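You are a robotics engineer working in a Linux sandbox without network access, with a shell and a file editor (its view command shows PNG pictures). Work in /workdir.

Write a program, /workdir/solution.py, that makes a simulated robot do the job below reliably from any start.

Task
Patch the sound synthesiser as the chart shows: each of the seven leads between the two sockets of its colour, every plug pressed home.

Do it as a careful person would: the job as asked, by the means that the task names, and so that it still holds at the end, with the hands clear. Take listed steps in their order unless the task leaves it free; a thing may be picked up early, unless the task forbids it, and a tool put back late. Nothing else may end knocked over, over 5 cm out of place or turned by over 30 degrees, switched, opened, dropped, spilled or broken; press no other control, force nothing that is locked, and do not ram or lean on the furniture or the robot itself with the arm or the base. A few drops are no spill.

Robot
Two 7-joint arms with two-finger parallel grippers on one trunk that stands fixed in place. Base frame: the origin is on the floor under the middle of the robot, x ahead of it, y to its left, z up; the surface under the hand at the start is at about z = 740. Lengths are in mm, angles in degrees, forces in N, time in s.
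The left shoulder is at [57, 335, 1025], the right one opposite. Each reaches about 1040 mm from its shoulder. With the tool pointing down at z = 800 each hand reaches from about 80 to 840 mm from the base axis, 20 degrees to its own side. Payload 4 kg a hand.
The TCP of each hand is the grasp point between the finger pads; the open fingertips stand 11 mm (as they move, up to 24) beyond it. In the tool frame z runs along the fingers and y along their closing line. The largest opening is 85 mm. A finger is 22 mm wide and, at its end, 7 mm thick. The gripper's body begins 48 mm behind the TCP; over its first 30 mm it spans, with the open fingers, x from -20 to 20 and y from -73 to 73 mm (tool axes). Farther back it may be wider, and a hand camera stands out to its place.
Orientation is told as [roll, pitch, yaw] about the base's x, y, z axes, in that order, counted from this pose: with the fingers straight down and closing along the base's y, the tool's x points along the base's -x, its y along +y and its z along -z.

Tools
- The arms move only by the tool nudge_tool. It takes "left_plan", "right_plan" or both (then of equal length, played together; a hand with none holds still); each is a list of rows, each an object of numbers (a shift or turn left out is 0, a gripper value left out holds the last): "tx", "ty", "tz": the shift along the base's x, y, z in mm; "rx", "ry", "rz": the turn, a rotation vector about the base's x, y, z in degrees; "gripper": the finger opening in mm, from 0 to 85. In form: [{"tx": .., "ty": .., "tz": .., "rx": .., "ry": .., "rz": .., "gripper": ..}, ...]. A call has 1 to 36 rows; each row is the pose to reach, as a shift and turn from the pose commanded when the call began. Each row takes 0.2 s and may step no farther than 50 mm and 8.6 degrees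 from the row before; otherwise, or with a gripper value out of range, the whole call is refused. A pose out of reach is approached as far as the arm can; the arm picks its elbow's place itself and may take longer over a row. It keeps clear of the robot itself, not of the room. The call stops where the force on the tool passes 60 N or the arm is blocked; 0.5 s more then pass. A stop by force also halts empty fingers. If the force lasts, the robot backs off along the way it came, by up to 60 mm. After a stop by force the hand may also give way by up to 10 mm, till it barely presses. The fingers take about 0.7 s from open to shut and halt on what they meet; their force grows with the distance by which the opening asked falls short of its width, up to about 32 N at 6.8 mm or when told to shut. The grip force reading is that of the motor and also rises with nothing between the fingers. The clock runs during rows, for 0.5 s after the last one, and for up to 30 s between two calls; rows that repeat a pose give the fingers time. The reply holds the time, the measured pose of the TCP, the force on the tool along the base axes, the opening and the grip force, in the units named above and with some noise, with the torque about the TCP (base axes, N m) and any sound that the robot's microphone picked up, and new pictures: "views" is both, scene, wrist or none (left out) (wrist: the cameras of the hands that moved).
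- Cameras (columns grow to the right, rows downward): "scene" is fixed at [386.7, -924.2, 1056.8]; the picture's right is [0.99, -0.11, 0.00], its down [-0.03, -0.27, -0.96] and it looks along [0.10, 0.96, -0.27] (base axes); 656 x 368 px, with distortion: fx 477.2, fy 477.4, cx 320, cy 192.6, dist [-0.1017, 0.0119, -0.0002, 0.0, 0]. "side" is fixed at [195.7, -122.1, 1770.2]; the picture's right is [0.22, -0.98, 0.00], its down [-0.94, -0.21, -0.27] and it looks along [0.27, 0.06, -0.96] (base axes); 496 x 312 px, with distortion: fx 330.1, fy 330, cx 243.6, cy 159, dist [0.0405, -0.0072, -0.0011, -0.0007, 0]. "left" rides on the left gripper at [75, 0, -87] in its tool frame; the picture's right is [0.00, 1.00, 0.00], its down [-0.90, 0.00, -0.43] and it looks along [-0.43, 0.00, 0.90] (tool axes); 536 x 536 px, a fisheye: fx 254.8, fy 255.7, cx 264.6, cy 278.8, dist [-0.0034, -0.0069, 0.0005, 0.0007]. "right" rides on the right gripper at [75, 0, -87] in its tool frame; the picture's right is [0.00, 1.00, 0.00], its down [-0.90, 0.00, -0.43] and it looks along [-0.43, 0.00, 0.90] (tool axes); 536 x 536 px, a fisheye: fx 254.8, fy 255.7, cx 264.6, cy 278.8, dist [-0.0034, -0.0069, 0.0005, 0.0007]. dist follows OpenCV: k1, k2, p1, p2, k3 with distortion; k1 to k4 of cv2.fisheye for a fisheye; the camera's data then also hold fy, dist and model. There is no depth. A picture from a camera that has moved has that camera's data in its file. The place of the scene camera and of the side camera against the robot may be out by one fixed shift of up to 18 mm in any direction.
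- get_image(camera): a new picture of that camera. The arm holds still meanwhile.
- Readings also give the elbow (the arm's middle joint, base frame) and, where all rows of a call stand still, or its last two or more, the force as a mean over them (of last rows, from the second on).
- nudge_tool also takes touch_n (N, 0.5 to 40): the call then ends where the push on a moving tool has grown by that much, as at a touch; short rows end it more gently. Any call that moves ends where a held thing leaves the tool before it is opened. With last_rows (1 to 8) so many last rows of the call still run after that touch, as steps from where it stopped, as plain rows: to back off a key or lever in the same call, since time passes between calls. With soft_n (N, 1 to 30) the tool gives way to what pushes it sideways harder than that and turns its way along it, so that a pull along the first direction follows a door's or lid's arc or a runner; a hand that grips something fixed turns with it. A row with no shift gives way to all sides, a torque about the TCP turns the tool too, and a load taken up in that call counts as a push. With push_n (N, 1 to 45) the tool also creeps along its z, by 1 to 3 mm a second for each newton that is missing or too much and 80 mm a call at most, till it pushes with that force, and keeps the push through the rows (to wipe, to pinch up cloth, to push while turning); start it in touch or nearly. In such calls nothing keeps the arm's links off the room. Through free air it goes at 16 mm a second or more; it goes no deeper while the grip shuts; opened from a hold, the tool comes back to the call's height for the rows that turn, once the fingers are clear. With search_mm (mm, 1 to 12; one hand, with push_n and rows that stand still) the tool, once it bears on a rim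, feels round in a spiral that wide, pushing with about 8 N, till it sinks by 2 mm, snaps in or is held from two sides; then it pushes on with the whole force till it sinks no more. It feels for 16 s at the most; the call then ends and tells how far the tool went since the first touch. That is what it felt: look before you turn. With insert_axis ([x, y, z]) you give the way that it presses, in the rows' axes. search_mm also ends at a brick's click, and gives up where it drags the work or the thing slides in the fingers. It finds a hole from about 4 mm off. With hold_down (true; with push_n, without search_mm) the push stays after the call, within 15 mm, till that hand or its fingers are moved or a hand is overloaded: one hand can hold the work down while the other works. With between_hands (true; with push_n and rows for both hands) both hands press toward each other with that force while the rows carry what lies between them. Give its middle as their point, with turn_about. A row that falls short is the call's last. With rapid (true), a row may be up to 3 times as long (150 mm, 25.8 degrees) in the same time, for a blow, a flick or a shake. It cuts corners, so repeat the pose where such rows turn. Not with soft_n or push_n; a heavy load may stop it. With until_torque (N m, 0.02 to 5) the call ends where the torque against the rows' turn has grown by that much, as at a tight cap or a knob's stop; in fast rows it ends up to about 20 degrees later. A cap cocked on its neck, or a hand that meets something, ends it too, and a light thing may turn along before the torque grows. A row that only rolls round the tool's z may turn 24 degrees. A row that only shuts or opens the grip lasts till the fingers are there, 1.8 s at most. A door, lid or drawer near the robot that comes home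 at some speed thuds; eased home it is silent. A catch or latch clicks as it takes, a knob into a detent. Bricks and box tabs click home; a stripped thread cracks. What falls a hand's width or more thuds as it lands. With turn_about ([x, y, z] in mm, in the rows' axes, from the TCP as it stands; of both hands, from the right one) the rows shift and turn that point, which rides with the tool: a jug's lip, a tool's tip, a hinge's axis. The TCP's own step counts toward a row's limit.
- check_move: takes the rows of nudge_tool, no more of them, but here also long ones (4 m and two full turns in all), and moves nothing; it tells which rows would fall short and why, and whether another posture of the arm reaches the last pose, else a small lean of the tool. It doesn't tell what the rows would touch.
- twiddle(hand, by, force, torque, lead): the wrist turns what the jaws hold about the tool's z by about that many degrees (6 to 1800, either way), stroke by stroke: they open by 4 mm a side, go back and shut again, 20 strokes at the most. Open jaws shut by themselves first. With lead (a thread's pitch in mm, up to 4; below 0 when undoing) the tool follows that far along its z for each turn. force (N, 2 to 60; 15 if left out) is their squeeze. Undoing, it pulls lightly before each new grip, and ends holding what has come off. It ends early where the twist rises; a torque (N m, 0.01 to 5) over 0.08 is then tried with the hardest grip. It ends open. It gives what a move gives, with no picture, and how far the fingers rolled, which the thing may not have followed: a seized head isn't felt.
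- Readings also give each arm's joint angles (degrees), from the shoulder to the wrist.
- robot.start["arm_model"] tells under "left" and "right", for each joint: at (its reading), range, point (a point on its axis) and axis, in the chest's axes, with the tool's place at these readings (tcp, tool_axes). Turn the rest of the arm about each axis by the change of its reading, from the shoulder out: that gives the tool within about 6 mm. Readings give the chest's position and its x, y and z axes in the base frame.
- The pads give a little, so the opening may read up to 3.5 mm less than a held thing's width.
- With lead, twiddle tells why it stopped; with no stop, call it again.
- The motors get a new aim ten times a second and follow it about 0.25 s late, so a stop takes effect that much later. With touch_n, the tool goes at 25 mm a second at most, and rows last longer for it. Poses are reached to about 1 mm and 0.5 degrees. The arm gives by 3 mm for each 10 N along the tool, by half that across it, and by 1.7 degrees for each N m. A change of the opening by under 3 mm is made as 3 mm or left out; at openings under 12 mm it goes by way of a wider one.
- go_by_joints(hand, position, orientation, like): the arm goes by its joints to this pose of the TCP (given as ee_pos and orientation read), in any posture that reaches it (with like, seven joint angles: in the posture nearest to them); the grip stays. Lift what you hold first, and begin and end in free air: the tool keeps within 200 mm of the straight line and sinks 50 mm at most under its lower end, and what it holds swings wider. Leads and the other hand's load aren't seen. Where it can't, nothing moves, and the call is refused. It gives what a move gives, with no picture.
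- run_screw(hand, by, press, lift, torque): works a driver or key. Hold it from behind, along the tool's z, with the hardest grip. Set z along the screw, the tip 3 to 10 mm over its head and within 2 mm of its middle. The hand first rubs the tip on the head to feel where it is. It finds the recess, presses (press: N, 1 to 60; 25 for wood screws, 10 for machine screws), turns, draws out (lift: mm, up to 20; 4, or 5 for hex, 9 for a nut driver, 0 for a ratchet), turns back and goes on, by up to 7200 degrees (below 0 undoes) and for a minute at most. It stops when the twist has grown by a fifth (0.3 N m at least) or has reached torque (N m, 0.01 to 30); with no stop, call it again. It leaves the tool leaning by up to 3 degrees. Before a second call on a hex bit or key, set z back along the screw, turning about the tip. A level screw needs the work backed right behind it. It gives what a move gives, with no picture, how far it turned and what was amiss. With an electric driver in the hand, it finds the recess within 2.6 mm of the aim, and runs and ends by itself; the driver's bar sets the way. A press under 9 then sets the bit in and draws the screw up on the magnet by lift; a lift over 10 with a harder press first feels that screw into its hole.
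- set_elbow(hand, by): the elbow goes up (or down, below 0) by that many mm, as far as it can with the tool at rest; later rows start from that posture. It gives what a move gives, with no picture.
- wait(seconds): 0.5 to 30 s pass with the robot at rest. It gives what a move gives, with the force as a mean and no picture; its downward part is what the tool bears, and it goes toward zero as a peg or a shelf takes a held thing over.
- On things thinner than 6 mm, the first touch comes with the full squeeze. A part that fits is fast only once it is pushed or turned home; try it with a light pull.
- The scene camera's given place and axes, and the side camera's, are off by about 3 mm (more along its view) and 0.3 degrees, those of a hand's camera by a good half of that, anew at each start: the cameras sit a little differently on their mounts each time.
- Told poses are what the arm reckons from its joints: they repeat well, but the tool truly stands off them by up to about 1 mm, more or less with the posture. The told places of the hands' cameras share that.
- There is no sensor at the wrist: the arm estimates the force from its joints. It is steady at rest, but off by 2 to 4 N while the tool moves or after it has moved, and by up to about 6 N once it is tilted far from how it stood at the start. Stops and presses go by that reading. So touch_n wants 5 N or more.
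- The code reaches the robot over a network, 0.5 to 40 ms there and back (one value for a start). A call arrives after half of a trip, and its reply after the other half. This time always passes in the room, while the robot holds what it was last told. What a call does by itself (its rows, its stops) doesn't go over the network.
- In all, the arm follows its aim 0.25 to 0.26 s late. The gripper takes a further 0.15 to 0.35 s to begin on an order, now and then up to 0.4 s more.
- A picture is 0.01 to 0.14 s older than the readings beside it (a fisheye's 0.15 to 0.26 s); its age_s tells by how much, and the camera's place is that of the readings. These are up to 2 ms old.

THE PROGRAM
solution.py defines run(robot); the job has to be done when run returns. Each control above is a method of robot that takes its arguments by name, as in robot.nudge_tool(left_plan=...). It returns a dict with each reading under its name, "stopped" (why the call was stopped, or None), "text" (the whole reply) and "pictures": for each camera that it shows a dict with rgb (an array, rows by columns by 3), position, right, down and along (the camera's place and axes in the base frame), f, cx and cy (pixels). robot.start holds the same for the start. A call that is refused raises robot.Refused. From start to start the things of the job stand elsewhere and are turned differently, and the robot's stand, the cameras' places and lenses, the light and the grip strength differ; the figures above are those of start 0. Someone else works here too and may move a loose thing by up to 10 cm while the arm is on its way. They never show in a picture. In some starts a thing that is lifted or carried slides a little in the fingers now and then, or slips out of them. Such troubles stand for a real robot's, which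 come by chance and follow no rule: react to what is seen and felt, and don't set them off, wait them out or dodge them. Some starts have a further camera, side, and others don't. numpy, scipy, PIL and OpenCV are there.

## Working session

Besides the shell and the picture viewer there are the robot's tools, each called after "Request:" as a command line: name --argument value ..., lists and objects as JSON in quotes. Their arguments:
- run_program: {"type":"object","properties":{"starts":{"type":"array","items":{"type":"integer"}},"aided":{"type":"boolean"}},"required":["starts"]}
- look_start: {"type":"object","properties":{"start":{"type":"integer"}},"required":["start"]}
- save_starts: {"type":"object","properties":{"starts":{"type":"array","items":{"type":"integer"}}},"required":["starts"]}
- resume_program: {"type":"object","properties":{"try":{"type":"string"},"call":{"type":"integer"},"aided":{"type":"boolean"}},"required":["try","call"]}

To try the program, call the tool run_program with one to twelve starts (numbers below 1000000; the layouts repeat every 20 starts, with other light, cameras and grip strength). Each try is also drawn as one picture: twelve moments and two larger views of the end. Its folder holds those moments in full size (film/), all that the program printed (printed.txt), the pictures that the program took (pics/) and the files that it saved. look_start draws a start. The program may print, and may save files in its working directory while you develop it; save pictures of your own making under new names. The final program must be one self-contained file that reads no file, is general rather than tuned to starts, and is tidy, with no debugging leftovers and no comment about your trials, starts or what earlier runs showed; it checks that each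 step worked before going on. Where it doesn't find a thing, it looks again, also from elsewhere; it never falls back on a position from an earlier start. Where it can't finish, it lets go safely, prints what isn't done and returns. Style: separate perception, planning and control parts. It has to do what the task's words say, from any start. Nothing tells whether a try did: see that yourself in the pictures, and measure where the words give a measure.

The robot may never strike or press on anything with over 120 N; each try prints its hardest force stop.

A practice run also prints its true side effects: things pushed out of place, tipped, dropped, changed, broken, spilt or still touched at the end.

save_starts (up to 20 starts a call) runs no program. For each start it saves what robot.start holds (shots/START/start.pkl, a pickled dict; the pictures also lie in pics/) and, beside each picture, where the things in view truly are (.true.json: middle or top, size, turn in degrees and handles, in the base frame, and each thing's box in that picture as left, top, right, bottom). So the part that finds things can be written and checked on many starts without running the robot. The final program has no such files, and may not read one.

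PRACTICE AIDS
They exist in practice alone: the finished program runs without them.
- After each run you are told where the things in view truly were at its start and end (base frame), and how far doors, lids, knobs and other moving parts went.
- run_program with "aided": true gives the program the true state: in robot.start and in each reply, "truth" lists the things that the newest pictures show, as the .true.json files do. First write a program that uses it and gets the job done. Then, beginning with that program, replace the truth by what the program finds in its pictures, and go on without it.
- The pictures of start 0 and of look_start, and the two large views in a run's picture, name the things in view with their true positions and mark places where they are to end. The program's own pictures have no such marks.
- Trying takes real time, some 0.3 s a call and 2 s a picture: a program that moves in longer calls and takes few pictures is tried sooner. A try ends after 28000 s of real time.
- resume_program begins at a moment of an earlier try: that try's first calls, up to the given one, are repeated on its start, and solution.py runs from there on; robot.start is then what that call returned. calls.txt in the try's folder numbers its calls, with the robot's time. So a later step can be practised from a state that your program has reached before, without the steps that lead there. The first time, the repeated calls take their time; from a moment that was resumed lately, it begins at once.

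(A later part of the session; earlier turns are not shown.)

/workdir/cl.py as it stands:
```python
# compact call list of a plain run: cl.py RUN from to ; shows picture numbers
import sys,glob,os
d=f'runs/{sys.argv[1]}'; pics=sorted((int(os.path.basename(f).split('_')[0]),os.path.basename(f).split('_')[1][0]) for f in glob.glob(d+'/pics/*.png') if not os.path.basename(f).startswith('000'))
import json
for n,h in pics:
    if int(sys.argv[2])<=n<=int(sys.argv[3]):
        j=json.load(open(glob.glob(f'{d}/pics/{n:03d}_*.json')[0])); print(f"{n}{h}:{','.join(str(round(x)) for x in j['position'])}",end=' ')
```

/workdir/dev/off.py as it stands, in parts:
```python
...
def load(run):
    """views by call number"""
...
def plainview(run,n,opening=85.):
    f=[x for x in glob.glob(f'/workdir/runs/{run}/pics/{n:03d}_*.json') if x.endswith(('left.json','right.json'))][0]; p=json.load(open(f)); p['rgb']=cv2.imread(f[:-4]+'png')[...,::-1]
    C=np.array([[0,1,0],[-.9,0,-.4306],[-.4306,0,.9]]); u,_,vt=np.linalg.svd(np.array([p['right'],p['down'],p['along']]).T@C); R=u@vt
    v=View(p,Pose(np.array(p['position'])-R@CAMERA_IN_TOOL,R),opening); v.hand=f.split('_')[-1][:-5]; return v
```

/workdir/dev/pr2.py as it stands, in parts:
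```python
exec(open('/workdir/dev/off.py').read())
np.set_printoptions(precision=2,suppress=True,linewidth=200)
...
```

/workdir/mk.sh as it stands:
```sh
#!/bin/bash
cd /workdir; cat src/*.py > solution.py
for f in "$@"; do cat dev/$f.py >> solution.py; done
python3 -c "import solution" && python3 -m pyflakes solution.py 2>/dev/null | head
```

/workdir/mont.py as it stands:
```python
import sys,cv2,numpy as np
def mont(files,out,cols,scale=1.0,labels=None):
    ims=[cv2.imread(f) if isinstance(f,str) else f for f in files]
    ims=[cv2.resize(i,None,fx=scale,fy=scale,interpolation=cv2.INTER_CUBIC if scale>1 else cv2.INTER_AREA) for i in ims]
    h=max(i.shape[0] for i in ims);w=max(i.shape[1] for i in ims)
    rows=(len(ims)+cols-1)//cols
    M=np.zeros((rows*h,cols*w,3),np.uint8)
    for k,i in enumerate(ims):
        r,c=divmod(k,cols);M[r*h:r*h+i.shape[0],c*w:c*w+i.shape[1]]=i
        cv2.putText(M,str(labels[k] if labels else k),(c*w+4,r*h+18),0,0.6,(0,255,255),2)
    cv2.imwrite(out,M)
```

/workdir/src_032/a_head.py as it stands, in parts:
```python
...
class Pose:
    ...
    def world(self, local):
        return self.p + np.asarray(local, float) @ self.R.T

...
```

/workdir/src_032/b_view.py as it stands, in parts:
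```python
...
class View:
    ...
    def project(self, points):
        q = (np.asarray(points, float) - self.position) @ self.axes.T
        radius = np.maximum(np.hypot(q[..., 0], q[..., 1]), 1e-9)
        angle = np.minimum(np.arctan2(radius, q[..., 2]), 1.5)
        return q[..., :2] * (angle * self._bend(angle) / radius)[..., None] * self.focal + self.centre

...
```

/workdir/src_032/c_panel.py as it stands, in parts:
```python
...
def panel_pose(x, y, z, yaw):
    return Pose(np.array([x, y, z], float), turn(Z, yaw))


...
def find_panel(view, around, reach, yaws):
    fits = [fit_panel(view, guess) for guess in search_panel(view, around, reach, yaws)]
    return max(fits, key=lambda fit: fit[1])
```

Request:
resume_program --try "032_start51" --call 194 --aided true

```text
start 51: the program ran to its end; ended at 439 s after 130 calls; force stops 0; side effects: none; picture: runs/034_start51/film.png
truly, at the start (base frame, mm): red patch lead middle [666.0, 270.0, 742.0]; red plug middle [606.0, 185.0, 746.0], turned 156.0 degrees; red plug middle [644.0, 168.0, 746.0], turned -24.0 degrees; yellow patch lead middle [462.0, -390.0, 742.0]; yellow plug middle [402.0, -304.0, 746.0], turned -157.0 degrees; yellow plug middle [441.0, -287.0, 746.0], turned -167.0 degrees; green patch lead middle [371.0, 302.0, 743.0]; green plug middle [329.0, 206.0, 746.0], turned -13.0 degrees; green plug middle [370.0, 197.0, 746.0], turned 105.0 degrees; blue patch lead middle [417.0, -266.0, 746.0]; blue plug middle [393.0, -165.0, 746.0], turned -2.0 degrees; blue plug middle [435.0, -166.0, 746.0], turned 177.0 degrees; orange patch lead middle [398.0, -172.0, 742.0]; orange plug middle [388.0, -68.0, 746.0], turned 174.0 degrees; orange plug middle [429.0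, -73.0, 746.0], turned 174.0 degrees; purple patch lead middle [358.0, 174.0, 742.0]
truly, at the end (base frame, mm): red patch lead middle [614.0, 35.0, 805.0]; red plug middle [565.0, 71.0, 795.0], turned -98.0 degrees; red plug middle [563.0, 17.0, 795.0], turned 97.0 degrees; yellow patch lead middle [598.0, 13.0, 831.0]; yellow plug middle [562.0, -37.0, 795.0], turned 104.0 degrees; yellow plug middle [529.0, 18.0, 795.0], turned -97.0 degrees; green patch lead middle [371.0, 302.0, 743.0]; green plug middle [329.0, 206.0, 746.0], turned -13.0 degrees; green plug middle [370.0, 197.0, 746.0], turned 105.0 degrees; blue patch lead middle [560.0, -20.0, 875.0]; blue plug middle [526.0, -90.0, 795.0], turned 24.0 degrees; blue plug middle [531.0, 72.0, 795.0], turned -23.0 degrees; orange patch lead middle [593.0, -36.0, 848.0]; orange plug middle [560.0, -91.0, 795.0], turned 107.0 degrees; orange plug middle [528.0, -36.0, 795.0], turned -103.0 degrees; purple patch lead middle [358.0, 174.0, 742.0]
[19] blue lead: the fingers came down on something
[33] blue lead: the fingers came down on something
[130] Not patched: purple, green, white
```

```bash
cd /workdir; cut -c1-150 runs/034_start51/trace.txt | grep -v swing | head -60
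```

```text
[5|283] pick_up blue
[5|283] survey blue
[10|289]    rated [ 439.2 -356.1  745.5] -0.06
[19|299] >> blue lead: the fingers came down on something
[19|299] pick_up blue
[19|299] survey blue
[24|305]    rated [ 440.3 -355.1  745.5] -0.00
[33|315] >> blue lead: the fingers came down on something
[33|315] pick_up blue
[33|315] survey blue
[36|318]    lying_stretches 
[36|318]    lying_stretches [ 488.5 -400.   741.6] 1.00 65 [ 462.5 -418.   741.6] 1.00 66
[38|322]    lying_stretches [ 486.5 -398.   741.6] 0.99 63 [ 466.5 -424.   741.6] 0.97 74
[38|322]    rated [ 486.5 -398.   741.6] 0.99 [ 466.5 -424.   741.6] 0.97
[42|328]    close_on right w 2.8 f 44.0 [14.5 -0.  24.8] 90 at [ 466.5 -424.   741.6]
[43|331] hand_over blue right
[47|338]    hanging_plug 1 0.86 off [ -4.1 -22.1  -9.6] tilt 14 err [ 2.9 -7.2 -2.5] tilt 3/-38
[51|342]    hanging_plug 1 0.86 off [ -8.7 -14.4  -8.4] tilt 13 err [ 1.2 -2.5 -0.3] tilt 4/-37
[55|345]    hanging_plug 1 0.88 off [ -1.9 -15.7 -11.9] tilt 11 err [ 7.3 -3.3 -3.9] tilt 4/-37
[59|349]    hanging_plug 1 0.88 off [  0.8 -17.6 -12.8] tilt 10 err [ 9.  -4.2 -3.8] tilt 4/-38
[59|349]    hanging_plug 2 0.83 off [ -7.5 -14.3  -8.3] tilt 9 err [ 0.6 -0.9  0.7] tilt 4/-38
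[59|349]    air_grasps gap 99 rpy [  4. -43. -39.]
[61|353]    close_on left w 11.2 f 43.9 [ 9.7  0.  32.4] 35 at [ 430.1 -247.8  866.7]
[62|353]    held_plug 0.74 [ 9.7  0.  32.4] 35.1 -> [ 9.8 -0.3 31.9] 36.6 err [ 2.1 -1.4 -0.1] tilt 3/-38
[62|353] hand_over blue left
[70|369]    hanging_plug 1 0.80 off [-26.7 -10.3 -12.3] tilt 18 err [ 2.7  5.  -5.2] tilt 12/45
[74|373]    hanging_plug 1 0.79 off [-29.  -12.7  -7.2] tilt 22 err [ 0.5 -0.   0. ] tilt 13/44
[78|376]    hanging_plug 1 0.86 off [-23.8  -9.7 -11. ] tilt 16 err [ 6.2  2.5 -3.9] tilt 13/44
[78|376]    hanging_plug 2 0.81 off [-27.  -11.1  -9.1] tilt 13 err [ 2.6  1.1 -2. ] tilt 13/44
[78|376]    air_grasps gap 140 rpy [ 15. -42.  26.]
[80|380]    close_on right w 11.2 f 44.1 [ 9.5  0.  32.4] 35 at [410.6  95.4 865.9]
[81|380]    held_plug 0.76 [ 9.5  0.  32.4] 35.2 -> [ 9.7  0.2 32.2] 36.4 err [ 1.5  2.2 -2. ] tilt 12/44
[81|380] plug_in blue left (0, 1)
[83|384]    held_plug 0.72 [ 9.7  0.  32.4] 35.1 -> [ 9.8 -0.1 31.8] 36.6 err [ 2.5 -0.2 -0.9] tilt 9/-23
[83|384]    cord_near 0.0
[83|384]    aim [0.4 1.3 0.7]
[87|389]    moved_along_sight landed 2.2 [1.5] err [ 2.2  0.4 -0.6] tilt 7/-22
[89|390]    held_plug 0.74 [ 9.2 -0.1 33.2] 36.6 -> [ 9.7 -0.2 32.8] 39.6 err [ 3.6 -0.9 -1.1] tilt 7/-22
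[89|390]    cord_near 0.0
[89|390]    aim [0.2 1.3 0. ]
[91|393]    moved_along_sight landed 1.9 [-3.0] err [ 3.1 -0.4 -1.1] tilt 4/-22
[93|394]    held_plug 0.70 [10.9 -0.1 30. ] 39.6 -> [10.9 -0.1 30. ] 39.6 err [0.6 0.6 0.1] tilt 4/-22
[93|394]    cord_near 0.0
[93|394]    aim [0.1 1.  0.1]
[95|397]    enter True fwd/left/z [ 1.3  0.4 -7.9] F [3.1, 1.9, 4.2] err [1.2 0.3 0.2] tilt 4/-22
[96|400]   ! snap 
[97|400]    press 21.0 [  0.5   0.3 -15.1] True
[100|403]    standing_plug blue (0, 1) h 0.0
[100|403] plug_in blue right (3, 1)
[102|406]    held_plug 0.73 [ 9.5  0.  32.4] 35.2 -> [ 9.1  0.1 31.5] 36.2 err [ 2.2  0.8 -0.9] tilt 10/25
[102|406]    cord_near 0.0
[102|406]    aim [-0.7  0.4 -1. ]
[106|410]    moved_along_sight landed 1.4 [1.5] err [ 2.8  0.9 -1.6] tilt 8/25
[108|411]    held_plug 0.76 [ 8.5  0.  32.9] 36.2 -> [ 9.1  0.2 32.8] 38.4 err [ 3.8  1.9 -1.9] tilt 9/25
[108|411]    cord_near 0.0
[108|411]    aim [-0.6  0.7 -1.1]
[110|415]    moved_along_sight landed 2.1 [-3.0] err [ 3.7  1.3 -2.5] tilt 6/25
[112|416]    held_plug 0.75 [10.3  0.2 30.1] 38.4 -> [10.8  0.2 30.1] 40.2 err [ 0.5  0.3 -1.4] tilt 6/25
[112|416]    cord_near 0.0
[112|416]    aim [-0.6  0.8 -1.3]
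```

```bash
cd /workdir && ./mk.sh && rm -rf src_035 && cp -r src src_035 && cat > dev/ends.py <<'E'
# ends.py RUNPREFIX -> v/a.png : the right hand's last inspection picture of each try, cropped to the panel
exec(open('/workdir/dev/off.py').read())
ims=[]
for r in sorted(glob.glob(f'/workdir/runs/{sys.argv[1]}_start*'),key=lambda r:int(r.split('start')[1])):
    run=os.path.basename(r); best=None
    N=sorted(int(os.path.basename(f).split('_')[0]) for f in glob.glob(r+'/pics/*_right.json'))
    P=panel_pose(*json.load(open('/workdir/dev/lay.json'))[str(int(run.split('start')[1])%20)]['panel']) if os.path.exists('/workdir/dev/lay.json') else None
    for n in N[::-1][:8]:
        v=plainview(run,n)
        if v.position[2]>960: best=(n,v)
        if best and n!=N[-1]: break
    n,v=best
    pan,q=find_panel(v,(520.,-50.),200.,np.arange(-30.,31.,2.5))
    c=v.project(pan.world((0,-30,10))[None])[0].round().astype(int)
    im=cv2.copyMakeBorder(v.rgb[...,::-1].copy(),200,200,200,200,0)[c[1]+200-80:c[1]+200+90,c[0]+200-150:c[0]+200+130]
    im=cv2.resize((255*(im/255.)**.7).astype(np.uint8),None,fx=1.6,fy=1.6,interpolation=cv2.INTER_CUBIC)[::-1,::-1].copy()
    cv2.putText(im,run,(4,16),0,.55,(0,0,255),1); ims.append(im)
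while len(ims)%3: ims.append(0*ims[0])
cv2.imwrite('/workdir/v/a.png',np.vstack([np.hstack(ims[k:k+3]) for k in range(0,len(ims),3)]))
E
python3 dev/ends.py 032
```

```text
(no output)
```

View /workdir/v/a.png

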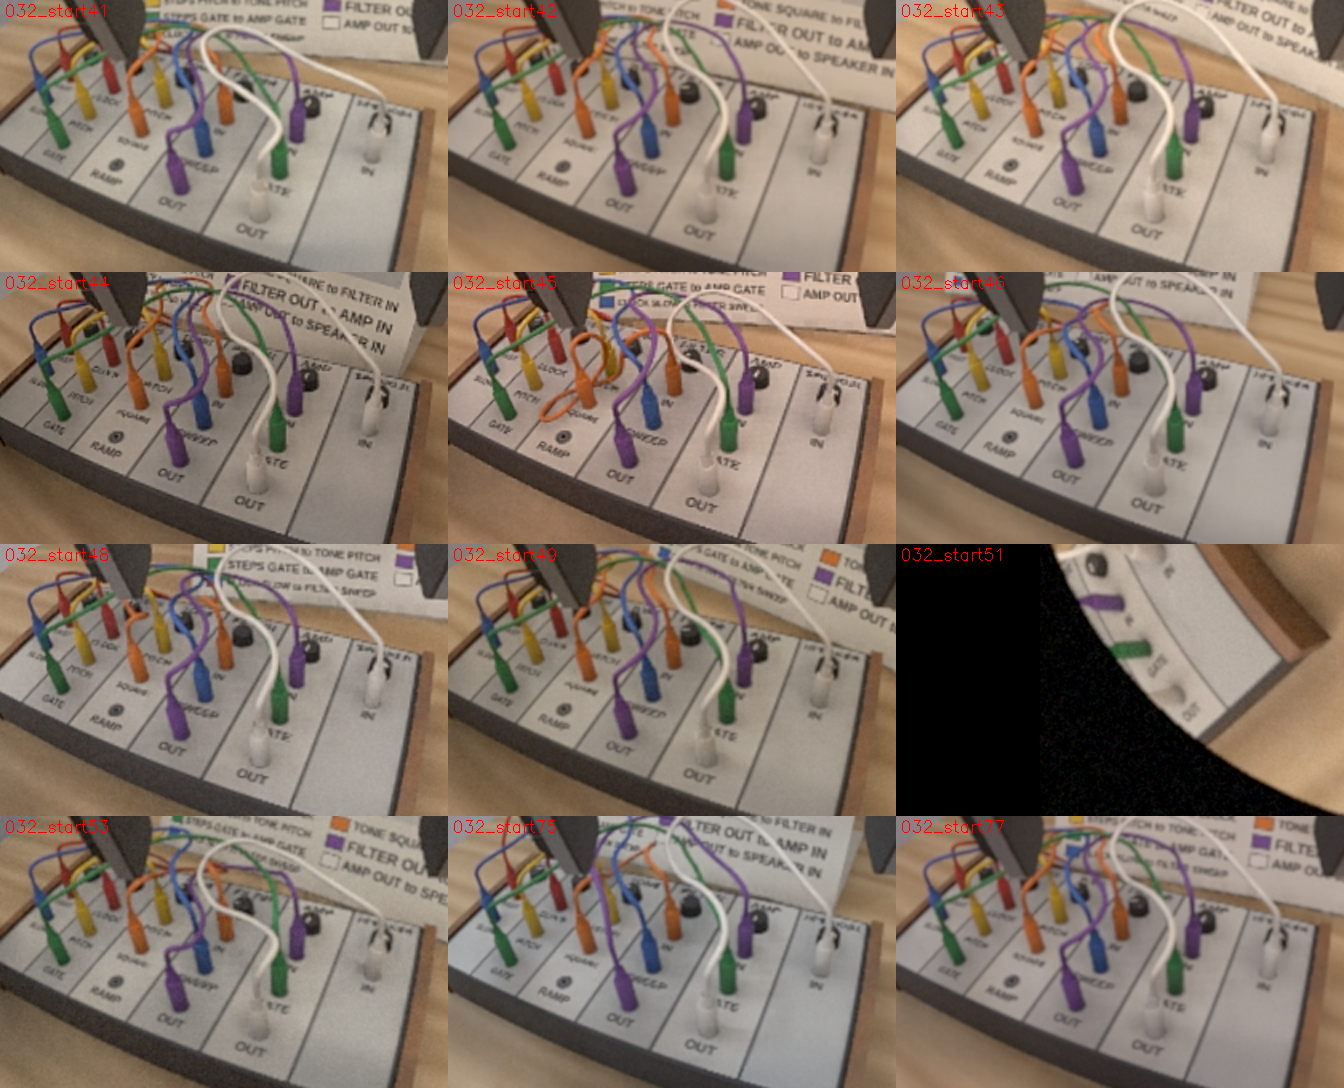

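Request:
run_program --starts '[58,59,60,65,68,70,71,72,74,91,95,97]' --aided false

```text
start 58: the program ran to its end; ended at 646 s after 477 calls; force stops 0; side effects: none; picture: runs/035_start58/film.png
truly, at the start (base frame, mm): red patch lead middle [822.0, 192.0, 742.0]; red plug middle [743.0, 124.0, 746.0], turned 143.0 degrees; red plug middle [776.0, 98.0, 746.0], turned -37.0 degrees; yellow patch lead middle [508.0, -466.0, 742.0]; yellow plug middle [495.0, -363.0, 746.0], turned 175.0 degrees; yellow plug middle [537.0, -366.0, 746.0], turned 175.0 degrees; green patch lead middle [410.0, 229.0, 742.0]; green plug middle [382.0, 129.0, 746.0], turned -4.0 degrees; green plug middle [423.0, 126.0, 746.0], turned -4.0 degrees; blue patch lead middle [691.0, -450.0, 742.0]; blue plug middle [628.0, -368.0, 746.0], turned 25.0 degrees; blue plug middle [666.0, -350.0, 746.0], turned 26.0 degrees; orange patch lead middle [400.0, -93.0, 742.0]; orange plug middle [379.0, 9.0, 746.0], turned 180.0 degrees; orange plug middle [421.0, 9.0, 746.0], turned 180.0 degrees; purple patch lead middle [620.0, 232.0, 742.0]
truly, at the end (base frame, mm): red patch lead middle [657.0, -14.0, 806.0]; red plug middle [612.0, 18.0, 795.0], turned -113.0 degrees; red plug middle [608.0, -35.0, 795.0], turned 110.0 degrees; yellow patch lead middle [641.0, -41.0, 822.0]; yellow plug middle [605.0, -89.0, 795.0], turned 115.0 degrees; yellow plug middle [574.0, -33.0, 795.0], turned -100.0 degrees; green patch lead middle [601.0, -110.0, 836.0]; green plug middle [540.0, -31.0, 795.0], turned -108.0 degrees; green plug middle [564.0, -195.0, 795.0], turned 106.0 degrees; blue patch lead middle [621.0, -59.0, 830.0]; blue plug middle [567.0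, -141.0, 795.0], turned 115.0 degrees; blue plug middle [578.0, 21.0, 795.0], turned -101.0 degrees; orange patch lead middle [636.0, -89.0, 829.0]; orange plug middle [601.0, -143.0, 795.0], turned 115.0 degrees; orange plug middle [571.0, -87.0, 795.0], turned -98.0 degrees; purple patch lead middle [613.0, -143.0, 833.0]
All seven leads are patched.

start 59: the program ran to its end; ended at 687 s after 499 calls; force stops 0; side effects: none; picture: runs/035_start59/film.png
truly, at the start (base frame, mm): red patch lead middle [614.0, 229.0, 742.0]; red plug middle [576.0, 132.0, 746.0], turned 170.0 degrees; red plug middle [618.0, 125.0, 746.0], turned -10.0 degrees; yellow patch lead middle [509.0, -521.0, 742.0]; yellow plug middle [470.0, -424.0, 746.0], turned -170.0 degrees; yellow plug middle [511.0, -417.0, 746.0], turned -170.0 degrees; green patch lead middle [318.0, 145.0, 742.0]; green plug middle [346.0, 45.0, 746.0], turned 27.0 degrees; green plug middle [383.0, 64.0, 746.0], turned 27.0 degrees; blue patch lead middle [622.0, -526.0, 742.0]; blue plug middle [572.0, -435.0, 746.0], turned 17.0 degrees; blue plug middle [612.0, -423.0, 746.0], turned 17.0 degrees; orange patch lead middle [368.0, -152.0, 742.0]; orange plug middle [328.0, -56.0, 746.0], turned -169.0 degrees; orange plug middle [369.0, -48.0, 746.0], turned -169.0 degrees; purple patch lead middle [436.0, 175.0, 742.0]
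truly, at the end (base frame, mm): red patch lead middle [635.0, -60.0, 806.0]; red plug middle [591.0, -25.0, 795.0], turned -108.0 degrees; red plug middle [584.0, -79.0, 795.0], turned 102.0 degrees; yellow patch lead middle [616.0, -86.0, 821.0]; yellow plug middle [578.0, -133.0, 795.0], turned 116.0 degrees; yellow plug middle [551.0, -75.0, 795.0], turned -105.0 degrees; green patch lead middle [573.0, -153.0, 835.0]; green plug middle [517.0, -71.0, 795.0], turned -122.0 degrees; green plug middle [532.0, -236.0, 795.0], turned 113.0 degrees; blue patch lead middle [595.0, -103.0, 830.0]; blue plug middle [538.0, -182.0, 795.0], turned 117.0 degrees; blue plug middle [557.0, -21.0, 795.0], turned -108.0 degrees; orange patch lead middle [611.0, -137.0, 827.0]; orange plug middle [572.0, -186.0, 795.0], turned 105.0 degrees; orange plug middle [544.0, -129.0, 795.0], turned -90.0 degrees; purple patch lead middle [585.0, -187.0, 831.0]
All seven leads are patched.

start 60: the program ran to its end; ended at 639 s after 473 calls; force stops 0; side effects: none; picture: runs/035_start60/film.png
truly, at the start (base frame, mm): red patch lead middle [713.0, 309.0, 742.0]; red plug middle [663.0, 217.0, 746.0], turned 163.0 degrees; red plug middle [703.0, 205.0, 746.0], turned -17.0 degrees; yellow patch lead middle [485.0, -284.0, 742.0]; yellow plug middle [406.0, -216.0, 746.0], turned -142.0 degrees; yellow plug middle [439.0, -191.0, 746.0], turned -142.0 degrees; green patch lead middle [504.0, 291.0, 742.0]; green plug middle [437.0, 211.0, 746.0], turned -28.0 degrees; green plug middle [474.0, 191.0, 746.0], turned -29.0 degrees; blue patch lead middle [586.0, -404.0, 742.0]; blue plug middle [597.0, -300.0, 746.0], turned -18.0 degrees; blue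 plug middle [637.0, -313.0, 746.0], turned -18.0 degrees; orange patch lead middle [368.0, -31.0, 742.0]; orange plug middle [386.0, 72.0, 746.0], turned -22.0 degrees; orange plug middle [425.0, 56.0, 746.0], turned -22.0 degrees; purple patch lead middle [587.0, 324.0, 742.0]
truly, at the end (base frame, mm): red patch lead middle [645.0, 35.0, 806.0]; red plug middle [597.0, 67.0, 795.0], turned -111.0 degrees; red plug middle [596.0, 13.0, 795.0], turned 103.0 degrees; yellow patch lead middle [631.0, 8.0, 822.0]; yellow plug middle [596.0, -41.0, 795.0], turned 107.0 degrees; yellow plug middle [562.0, 14.0, 795.0], turned -101.0 degrees; green patch lead middle [592.0, -62.0, 835.0]; green plug middle [528.0, 14.0, 795.0], turned -113.0 degrees; green plug middle [560.0, -148.0, 795.0], turned 107.0 degrees; blue patch lead middle [611.0, -10.0, 831.0]; blue plug middle [561.0, -94.0, 795.0], turned 114.0 degrees; blue plug middle [563.0, 68.0, 795.0], turned -109.0 degrees; orange patch lead middle [627.0, -39.0, 828.0]; orange plug middle [595.0, -95.0, 795.0], turned 114.0 degrees; orange plug middle [562.0, -40.0, 795.0], turned -106.0 degrees; purple patch lead middle [607.0, -95.0, 831.0]
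All seven leads are patched.

start 65: the program ran to its end; ended at 690 s after 510 calls; force stops 0; side effects: none; picture: runs/035_start65/film.png
truly, at the start (base frame, mm): red patch lead middle [480.0, 235.0, 743.0]; red plug middle [532.0, 140.0, 746.0], turned 73.0 degrees; red plug middle [563.0, 175.0, 746.0], turned 132.0 degrees; yellow patch lead middle [417.0, -344.0, 742.0]; yellow plug middle [355.0, -261.0, 746.0], turned -155.0 degrees; yellow plug middle [393.0, -243.0, 746.0], turned -155.0 degrees; green patch lead middle [312.0, 262.0, 742.0]; green plug middle [278.0, 164.0, 746.0], turned -7.0 degrees; green plug middle [320.0, 158.0, 746.0], turned -7.0 degrees; blue patch lead middle [589.0, -440.0, 742.0]; blue plug middle [557.0, -341.0, 746.0], turned 6.0 degrees; blue plug middle [599.0, -336.0, 746.0], turned 6.0 degrees; orange patch lead middle [379.0, -184.0, 742.0]; orange plug middle [354.0, -108.0, 746.0], turned -141.0 degrees; orange plug middle [386.0, -82.0, 746.0], turned 40.0 degrees; purple patch lead middle [495.0, 222.0, 744.0]
truly, at the end (base frame, mm): red patch lead middle [586.0, -5.0, 804.0]; red plug middle [541.0, 29.0, 795.0], turned -112.0 degrees; red plug middle [538.0, -25.0, 795.0], turned 110.0 degrees; yellow patch lead middle [567.0, -22.0, 827.0]; yellow plug middle [534.0, -79.0, 795.0], turned 117.0 degrees; yellow plug middle [504.0, -23.0, 795.0], turned -99.0 degrees; green patch lead middle [531.0, -101.0, 836.0]; green plug middle [470.0, -21.0, 795.0], turned -111.0 degrees; green plug middle [493.0, -185.0, 795.0], turned 88.0 degrees; blue patch lead middle [551.0, -48.0, 832.0]; blue plug middle [497.0, -131.0, 795.0], turned 118.0 degrees; blue plug middle [507.0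, 31.0, 795.0], turned -105.0 degrees; orange patch lead middle [506.0, -84.0, 810.0]; orange plug middle [531.0, -133.0, 795.0], turned -176.0 degrees; orange plug middle [500.0, -77.0, 797.0], turned 178.0 degrees; purple patch lead middle [541.0, -132.0, 834.0]
orange lead: a plug doesn't snap home, so it is put in again
All seven leads are patched.

start 68: the program ran to its end; ended at 682 s after 514 calls; force stops 0; side effects: none; picture: runs/035_start68/film.png
truly, at the start (base frame, mm): red patch lead middle [619.0, 353.0, 742.0]; red plug middle [573.0, 260.0, 746.0], turned 165.0 degrees; red plug middle [613.0, 249.0, 746.0], turned -15.0 degrees; yellow patch lead middle [368.0, -247.0, 746.0]; yellow plug middle [369.0, -143.0, 746.0], turned 164.0 degrees; yellow plug middle [410.0, -153.0, 746.0], turned -13.0 degrees; green patch lead middle [387.0, 344.0, 742.0]; green plug middle [394.0, 241.0, 746.0], turned 16.0 degrees; green plug middle [434.0, 252.0, 746.0], turned 15.0 degrees; blue patch lead middle [534.0, -348.0, 742.0]; blue plug middle [568.0, -250.0, 746.0], turned -31.0 degrees; blue plug middle [604.0, -271.0, 746.0], turned -31.0 degrees; orange patch lead middle [389.0, -94.0, 742.0]; orange plug middle [366.0, -16.0, 746.0], turned -165.0 degrees; orange plug middle [406.0, -5.0, 746.0], turned -165.0 degrees; purple patch lead middle [523.0, 366.0, 742.0]
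truly, at the end (base frame, mm): red patch lead middle [602.0, 115.0, 803.0]; red plug middle [556.0, 147.0, 795.0], turned -112.0 degrees; red plug middle [555.0, 93.0, 795.0], turned 103.0 degrees; yellow patch lead middle [584.0, 98.0, 824.0]; yellow plug middle [554.0, 39.0, 795.0], turned 118.0 degrees; yellow plug middle [521.0, 94.0, 795.0], turned -104.0 degrees; green patch lead middle [551.0, 18.0, 833.0]; green plug middle [487.0, 94.0, 795.0], turned -112.0 degrees; green plug middle [518.0, -68.0, 795.0], turned 103.0 degrees; blue patch lead middle [568.0, 64.0, 828.0]; blue plug middle [519.0, -14.0, 795.0], turned 111.0 degrees; blue plug middle [522.0, 148.0, 795.0], turned -107.0 degrees; orange patch lead middle [577.0, 42.0, 821.0]; orange plug middle [553.0, -15.0, 795.0], turned 148.0 degrees; orange plug middle [520.0, 40.0, 795.0], turned -150.0 degrees; purple patch lead middle [565.0, -15.0, 829.0]
All seven leads are patched.

start 70: the program ran to its end; ended at 646 s after 479 calls; force stops 0; side effects: none; picture: runs/035_start70/film.png
truly, at the start (base frame, mm): red patch lead middle [561.0, 314.0, 742.0]; red plug middle [543.0, 211.0, 746.0], turned -179.0 degrees; red plug middle [585.0, 213.0, 746.0], turned 1.0 degrees; yellow patch lead middle [387.0, -408.0, 742.0]; yellow plug middle [412.0, -306.0, 746.0], turned 154.0 degrees; yellow plug middle [449.0, -326.0, 746.0], turned 154.0 degrees; green patch lead middle [370.0, 208.0, 742.0]; green plug middle [293.0, 138.0, 746.0], turned -37.0 degrees; green plug middle [327.0, 113.0, 746.0], turned -37.0 degrees; blue patch lead middle [545.0, -433.0, 742.0]; blue plug middle [512.0, -334.0, 746.0], turned 6.0 degrees; blue plug middle [554.0, -330.0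, 746.0], turned 6.0 degrees; orange patch lead middle [321.0, -141.0, 742.0]; orange plug middle [291.0, -41.0, 746.0], turned -175.0 degrees; orange plug middle [333.0, -38.0, 746.0], turned -175.0 degrees; purple patch lead middle [411.0, 254.0, 744.0]
truly, at the end (base frame, mm): red patch lead middle [551.0, 43.0, 806.0]; red plug middle [503.0, 74.0, 795.0], turned -115.0 degrees; red plug middle [503.0, 20.0, 795.0], turned 105.0 degrees; yellow patch lead middle [535.0, 16.0, 822.0]; yellow plug middle [503.0, -34.0, 795.0], turned 114.0 degrees; yellow plug middle [469.0, 20.0, 795.0], turned -103.0 degrees; green patch lead middle [502.0, -56.0, 836.0]; green plug middle [435.0, 19.0, 795.0], turned -114.0 degrees; green plug middle [470.0, -142.0, 795.0], turned 98.0 degrees; blue patch lead middle [518.0, -4.0, 831.0]; blue plug middle [469.0, -88.0, 795.0], turned 116.0 degrees; blue plug middle [469.0, 74.0, 795.0], turned -105.0 degrees; orange patch lead middle [537.0, -35.0, 827.0]; orange plug middle [503.0, -88.0, 795.0], turned 109.0 degrees; orange plug middle [469.0, -34.0, 795.0], turned -99.0 degrees; purple patch lead middle [517.0, -89.0, 832.0]
All seven leads are patched.

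start 71: the program ran to its end; ended at 702 s after 520 calls; force stops 0; side effects: none; picture: runs/035_start71/film.png
truly, at the start (base frame, mm): red patch lead middle [666.0, 270.0, 742.0]; red plug middle [606.0, 185.0, 746.0], turned 156.0 degrees; red plug middle [644.0, 168.0, 746.0], turned -24.0 degrees; yellow patch lead middle [462.0, -390.0, 742.0]; yellow plug middle [402.0, -304.0, 746.0], turned -157.0 degrees; yellow plug middle [441.0, -287.0, 746.0], turned -167.0 degrees; green patch lead middle [371.0, 302.0, 743.0]; green plug middle [329.0, 206.0, 746.0], turned -13.0 degrees; green plug middle [370.0, 197.0, 746.0], turned 105.0 degrees; blue patch lead middle [417.0, -266.0, 746.0]; blue plug middle [393.0, -165.0, 746.0], turned -2.0 degrees; blue plug middle [435.0, -166.0, 746.0], turned 177.0 degrees; orange patch lead middle [398.0, -172.0, 742.0]; orange plug middle [388.0, -68.0, 746.0], turned 174.0 degrees; orange plug middle [429.0, -73.0, 746.0], turned 174.0 degrees; purple patch lead middle [358.0, 174.0, 742.0]
truly, at the end (base frame, mm): red patch lead middle [612.0, 39.0, 806.0]; red plug middle [565.0, 71.0, 795.0], turned -113.0 degrees; red plug middle [563.0, 17.0, 795.0], turned 104.0 degrees; yellow patch lead middle [598.0, 12.0, 826.0]; yellow plug middle [562.0, -37.0, 795.0], turned 105.0 degrees; yellow plug middle [529.0, 18.0, 795.0], turned -99.0 degrees; green patch lead middle [558.0, -58.0, 842.0]; green plug middle [495.0, 19.0, 795.0], turned -113.0 degrees; green plug middle [525.0, -144.0, 795.0], turned 99.0 degrees; blue patch lead middle [582.0, -14.0, 840.0]; blue plug middle [526.0, -90.0, 795.0], turned 43.0 degrees; blue plug middle [531.0, 72.0, 795.0], turned -31.0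 degrees; orange patch lead middle [596.0, -38.0, 837.0]; orange plug middle [560.0, -91.0, 795.0], turned 108.0 degrees; orange plug middle [528.0, -36.0, 795.0], turned -102.0 degrees; purple patch lead middle [572.0, -91.0, 841.0]
blue lead: the lead isn't where it was
blue lead: the fingers came down on something
All seven leads are patched.

start 72: the program ran to its end; ended at 655 s after 472 calls; force stops 0; side effects: none; picture: runs/035_start72/film.png
truly, at the start (base frame, mm): red patch lead middle [462.0, 359.0, 742.0]; red plug middle [476.0, 256.0, 746.0], turned -160.0 degrees; red plug middle [516.0, 270.0, 746.0], turned 20.0 degrees; yellow patch lead middle [440.0, -349.0, 744.0]; yellow plug middle [389.0, -260.0, 746.0], turned 15.0 degrees; yellow plug middle [428.0, -245.0, 746.0], turned 8.0 degrees; green patch lead middle [251.0, 341.0, 743.0]; green plug middle [233.0, 238.0, 746.0], turned 49.0 degrees; green plug middle [275.0, 239.0, 746.0], turned 1.0 degrees; blue patch lead middle [472.0, -325.0, 742.0]; blue plug middle [486.0, -220.0, 746.0], turned 159.0 degrees; blue plug middle [525.0, -237.0, 746.0], turned -18.0 degrees; orange patch lead middle [216.0, -137.0, 742.0]; orange plug middle [256.0, -40.0, 746.0], turned -35.0 degrees; orange plug middle [291.0, -64.0, 746.0], turned -35.0 degrees; purple patch lead middle [213.0, 247.0, 742.0]
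truly, at the end (base frame, mm): red patch lead middle [503.0, 118.0, 805.0]; red plug middle [452.0, 144.0, 795.0], turned -99.0 degrees; red plug middle [459.0, 91.0, 795.0], turned 118.0 degrees; yellow patch lead middle [488.0, 100.0, 829.0]; yellow plug middle [465.0, 37.0, 795.0], turned 119.0 degrees; yellow plug middle [425.0, 87.0, 795.0], turned -100.0 degrees; green patch lead middle [466.0, 15.0, 836.0]; green plug middle [391.0, 83.0, 795.0], turned -100.0 degrees; green plug middle [444.0, -74.0, 795.0], turned 104.0 degrees; blue patch lead middle [479.0, 71.0, 834.0]; blue plug middle [438.0, -20.0, 795.0], turned 111.0 degrees; blue plug middle [418.0, 140.0, 795.0], turned -79.0 degrees; orange patch lead middle [493.0, 39.0, 818.0]; orange plug middle [471.0, -16.0, 795.0], turned 124.0 degrees; orange plug middle [431.0, 33.0, 795.0], turned -109.0 degrees; purple patch lead middle [489.0, -23.0, 832.0]
green lead: the fingers came down on something
All seven leads are patched.

start 74: the program ran to its end; ended at 611 s after 434 calls; force stops 0; side effects: none; picture: runs/035_start74/film.png
truly, at the start (base frame, mm): red patch lead middle [710.0, 206.0, 742.0]; red plug middle [696.0, 103.0, 746.0], turned -176.0 degrees; red plug middle [738.0, 106.0, 746.0], turned 4.0 degrees; yellow patch lead middle [498.0, -451.0, 742.0]; yellow plug middle [467.0, -352.0, 746.0], turned -175.0 degrees; yellow plug middle [509.0, -348.0, 746.0], turned -175.0 degrees; green patch lead middle [445.0, 317.0, 744.0]; green plug middle [409.0, 218.0, 746.0], turned -8.0 degrees; green plug middle [451.0, 213.0, 746.0], turned 0.0 degrees; blue patch lead middle [626.0, -442.0, 742.0]; blue plug middle [622.0, -338.0, 746.0], turned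 -10.0 degrees; blue plug middle [663.0, -345.0, 746.0], turned -10.0 degrees; orange patch lead middle [413.0, -227.0, 742.0]; orange plug middle [346.0, -147.0, 746.0], turned -152.0 degrees; orange plug middle [383.0, -127.0, 746.0], turned -152.0 degrees; purple patch lead middle [480.0, 261.0, 742.0]
truly, at the end (base frame, mm): red patch lead middle [638.0, 2.0, 813.0]; red plug middle [587.0, 36.0, 795.0], turned -96.0 degrees; red plug middle [583.0, -18.0, 795.0], turned 99.0 degrees; yellow patch lead middle [592.0, -76.0, 824.0]; yellow plug middle [549.0, -15.0, 795.0], turned -122.0 degrees; yellow plug middle [579.0, -72.0, 795.0], turned 103.0 degrees; green patch lead middle [576.0, -93.0, 837.0]; green plug middle [515.0, -13.0, 795.0], turned -110.0 degrees; green plug middle [537.0, -177.0, 795.0], turned 103.0 degrees; blue patch lead middle [594.0, -45.0, 835.0]; blue plug middle [541.0, -123.0, 795.0], turned 111.0 degrees; blue plug middle [553.0, 39.0, 795.0], turned -102.0 degrees; orange patch lead middle [609.0, -68.0, 829.0]; orange plug middle [575.0, -125.0, 795.0], turned 115.0 degrees; orange plug middle [545.0, -69.0, 795.0], turned -98.0 degrees; purple patch lead middle [588.0, -126.0, 834.0]
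All seven leads are patched.

start 91: the program ran to its end; ended at 4978 s after 4078 calls; force stops 0; side effects: none; picture: runs/035_start91/film.png
truly, at the start (base frame, mm): red patch lead middle [666.0, 269.0, 742.0]; red plug middle [606.0, 184.0, 746.0], turned 156.0 degrees; red plug middle [644.0, 167.0, 746.0], turned -24.0 degrees; yellow patch lead middle [462.0, -390.0, 742.0]; yellow plug middle [402.0, -304.0, 746.0], turned -157.0 degrees; yellow plug middle [440.0, -288.0, 746.0], turned -167.0 degrees; green patch lead middle [371.0, 301.0, 743.0]; green plug middle [329.0, 206.0, 746.0], turned -13.0 degrees; green plug middle [370.0, 197.0, 746.0], turned 104.0 degrees; blue patch lead middle [417.0, -266.0, 746.0]; blue plug middle [393.0, -165.0, 746.0], turned -2.0 degrees; blue plug middle [435.0, -166.0, 746.0], turned 177.0 degrees; orange patch lead middle [397.0, -172.0, 742.0]; orange plug middle [388.0, -68.0, 746.0], turned 174.0 degrees; orange plug middle [429.0, -73.0, 746.0], turned 174.0 degrees; purple patch lead middle [358.0, 174.0, 742.0]
truly, at the end (base frame, mm): red patch lead middle [603.0, 30.0, 806.0]; red plug middle [565.0, 71.0, 795.0], turned -145.0 degrees; red plug middle [564.0, 17.0, 795.0], turned 168.0 degrees; yellow patch lead middle [462.0, -390.0, 742.0]; yellow plug middle [403.0, -304.0, 746.0], turned -156.0 degrees; yellow plug middle [440.0, -288.0, 746.0], turned 24.0 degrees; green patch lead middle [503.0, -55.0, 817.0]; green plug middle [525.0, -144.0, 795.0], turned 51.0 degrees; green plug middle [496.0, 19.0, 795.0], turned -34.0 degrees; blue patch lead middle [418.0, -266.0, 746.0]; blue plug middle [393.0, -165.0, 746.0], turned 179.0 degrees; blue plug middle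 [435.0, -166.0, 746.0], turned 179.0 degrees; orange patch lead middle [397.0, -172.0, 742.0]; orange plug middle [388.0, -68.0, 746.0], turned 174.0 degrees; orange plug middle [429.0, -73.0, 746.0], turned 174.0 degrees; purple patch lead middle [489.0, -369.0, 756.0]
 lead lies within reach
orange lead: the lead isn't where it was
orange lead: the lead isn't where it was
orange lead: the lead isn't where it was
orange lead: the lead isn't where it was
orange lead: no part of the lead lies within reach
orange lead: the lead isn't where it was
orange lead: the lead isn't where it was
blue lead: the lead isn't where it was
blue lead: the lead isn't where it was
blue lead: the lead isn't where it was
blue lead: no part of the lead lies within reach
blue lead: the lead isn't where it was
blue lead: the lead isn't where it was
blue lead: the lead isn't where it was
blue lead: the lead isn't where it was
blue lead: no part of the lead lies within reach
blue lead: the lead isn't where it was
blue lead: the lead isn't where it was
blue lead: the lead isn't where it was
blue lead: the lead isn't where it was
blue lead: no part of the lead lies within reach
blue lead: the lead isn't where it was
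blue lead: the lead isn't where it was
purple lead: no part of the lead lies within reach
purple lead: no part of the lead lies within reach
purple lead: no part of the lead lies within reach
purple lead: no part of the lead lies within reach
purple lead: no part of the lead lies within reach
purple lead: no part of the lead lies within reach
purple lead: no part of the lead lies within reach
purple lead: the lead isn't where it was
purple lead: no part of the lead lies within reach
purple lead: no part of the lead lies within reach
purple lead: no part of the lead lies within reach
purple lead: the lead isn't where it was
purple lead: no part of the lead lies within reach
purple lead: no part of the lead lies within reach
purple lead: no part of the lead lies within reach
purple lead: the lead isn't where it was
white lead: the lead isn't where it was
white lead: the lead isn't where it was
white lead: no part of the lead lies within reach
white lead: no part of the lead lies within reach
white lead: the lead isn't where it was
white lead: the lead isn't where it was
white lead: the lead isn't where it was
white lead: no part of the lead lies within reach
white lead: no part of the lead lies within reach
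white lead: the lead isn't where it was
white lead: the lead isn't where it was
white lead: the lead isn't where it was
white lead: the lead isn't where it was
white lead: no part of the lead lies within reach
white lead: the lead isn't where it was
white lead: the lead isn't where it was
Not patched: yellow, orange, blue, purple, white

start 95: the program ran to its end; ended at 696 s after 531 calls; force stops 0; side effects: none; picture: runs/035_start95/film.png
truly, at the start (base frame, mm): red patch lead middle [572.0, 338.0, 744.0]; red plug middle [601.0, 237.0, 746.0], turned 30.0 degrees; red plug middle [642.0, 259.0, 746.0], turned 33.0 degrees; yellow patch lead middle [493.0, -375.0, 742.0]; yellow plug middle [518.0, -274.0, 746.0], turned 156.0 degrees; yellow plug middle [553.0, -291.0, 746.0], turned 154.0 degrees; green patch lead middle [473.0, 359.0, 742.0]; green plug middle [417.0, 272.0, 746.0], turned -21.0 degrees; green plug middle [456.0, 257.0, 746.0], turned -21.0 degrees; blue patch lead middle [665.0, -328.0, 742.0]; blue plug middle [665.0, -224.0, 746.0], turned -12.0 degrees; blue plug middle [706.0, -232.0, 746.0], turned -12.0 degrees; orange patch lead middle [433.0, -117.0, 742.0]; orange plug middle [391.0, -21.0, 746.0], turned -168.0 degrees; orange plug middle [432.0, -12.0, 746.0], turned -168.0 degrees; purple patch lead middle [577.0, 355.0, 743.0]
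truly, at the end (base frame, mm): red patch lead middle [635.0, 142.0, 845.0]; red plug middle [581.0, 100.0, 795.0], turned 139.0 degrees; red plug middle [579.0, 154.0, 795.0], turned -122.0 degrees; yellow patch lead middle [609.0, 108.0, 838.0]; yellow plug middle [582.0, 46.0, 795.0], turned 114.0 degrees; yellow plug middle [547.0, 99.0, 795.0], turned -104.0 degrees; green patch lead middle [580.0, 24.0, 839.0]; green plug middle [513.0, 98.0, 795.0], turned -113.0 degrees; green plug middle [551.0, -63.0, 795.0], turned 109.0 degrees; blue patch lead middle [596.0, 77.0, 843.0]; blue plug middle [549.0, -9.0, 795.0], turned 117.0 degrees; blue plug middle [545.0, 153.0, 795.0], turned -103.0 degrees; orange patch lead middle [612.0, 44.0, 816.0]; orange plug middle [583.0, -8.0, 795.0], turned 112.0 degrees; orange plug middle [548.0, 45.0, 795.0], turned -101.0 degrees; purple patch lead middle [597.0, -5.0, 833.0]
purple lead: the plug isn't where it was
purple lead: the plug isn't where it was
All seven leads are patched.

start 97: the program ran to its end; ended at 654 s after 460 calls; force stops 0; side effects: none; picture: runs/035_start97/film.png
truly, at the start (base frame, mm): red patch lead middle [720.0, 413.0, 742.0]; red plug middle [670.0, 321.0, 746.0], turned 163.0 degrees; red plug middle [710.0, 309.0, 746.0], turned -17.0 degrees; yellow patch lead middle [392.0, -180.0, 743.0]; yellow plug middle [407.0, -76.0, 746.0], turned -18.0 degrees; yellow plug middle [446.0, -92.0, 746.0], turned 161.0 degrees; green patch lead middle [501.0, 384.0, 743.0]; green plug middle [427.0, 311.0, 746.0], turned -32.0 degrees; green plug middle [461.0, 287.0, 746.0], turned -35.0 degrees; blue patch lead middle [588.0, -283.0, 742.0]; blue plug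 middle [610.0, -182.0, 746.0], turned -24.0 degrees; blue plug middle [649.0, -199.0, 746.0], turned -24.0 degrees; orange patch lead middle [381.0, 30.0, 742.0]; orange plug middle [420.0, 127.0, 746.0], turned 146.0 degrees; orange plug middle [455.0, 104.0, 746.0], turned -37.0 degrees; purple patch lead middle [512.0, 390.0, 745.0]
truly, at the end (base frame, mm): red patch lead middle [691.0, 171.0, 806.0]; red plug middle [641.0, 200.0, 795.0], turned -111.0 degrees; red plug middle [646.0, 146.0, 795.0], turned 102.0 degrees; yellow patch lead middle [680.0, 144.0, 822.0]; yellow plug middle [651.0, 92.0, 795.0], turned 112.0 degrees; yellow plug middle [612.0, 143.0, 795.0], turned -102.0 degrees; green patch lead middle [650.0, 70.0, 837.0]; green plug middle [578.0, 140.0, 795.0], turned -114.0 degrees; green plug middle [628.0, -18.0, 795.0], turned 104.0 degrees; blue patch lead middle [664.0, 124.0, 832.0]; blue plug middle [622.0, 35.0, 795.0], turned 115.0 degrees; blue plug middle [607.0, 197.0, 795.0], turned -107.0 degrees; orange patch lead middle [685.0, 96.0, 829.0]; orange plug middle [656.0, 39.0, 795.0], turned 114.0 degrees; orange plug middle [617.0, 89.0, 795.0], turned -96.0 degrees; purple patch lead middle [670.0, 37.0, 833.0]
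All seven leads are patched.
```

```bash
cd /workdir; head -30 runs/035_start91/printed.txt | uniq -c | cut -c1-120; python3 cl.py 035_start91 0 135 | cut -c1-1800
```

```text
      1 red lead: no plug was found hanging from it
      1 red lead: the pin didn't go into its socket
     16 yellow lead: no part of the lead lies within reach
      3 orange lead: the lead isn't where it was
      1 orange lead: no part of the lead lies within reach
      4 orange lead: the lead isn't where it was
      1 orange lead: no part of the lead lies within reach
      3 orange lead: the lead isn't where it was
7l:372,-62,1092 10l:441,226,1071 11r:442,-355,1071 13l:371,45,1062 14r:372,-175,1062 17l:561,266,1101 18r:562,-396,1101 20l:361,334,1091 21r:362,-465,1092 24l:597,162,982 26l:576,120,892 34r:352,-97,1008 36r:352,-97,1008 38r:352,-97,1008 40r:352,-97,1008 43r:272,23,982 45r:272,22,982 48r:387,-149,1046 50r:252,-81,1045 53r:387,-149,1046 55r:252,-81,1046 58r:386,-149,1046 60r:252,-81,1045 63r:351,-126,1008 65r:351,-126,1008 67r:268,-1,980 69r:268,-1,980 73r:342,-2,901 84l:350,-4,1008 87l:350,-4,1008 89l:258,-92,984 91l:258,-92,984 93l:258,-92,984 96l:258,-92,984 99l:424,-55,913 102r:445,-19,865 108r:446,-20,860 114r:443,-18,858 121r:448,-17,860 125r:443,-19,859 130r:449,-18,861 
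```

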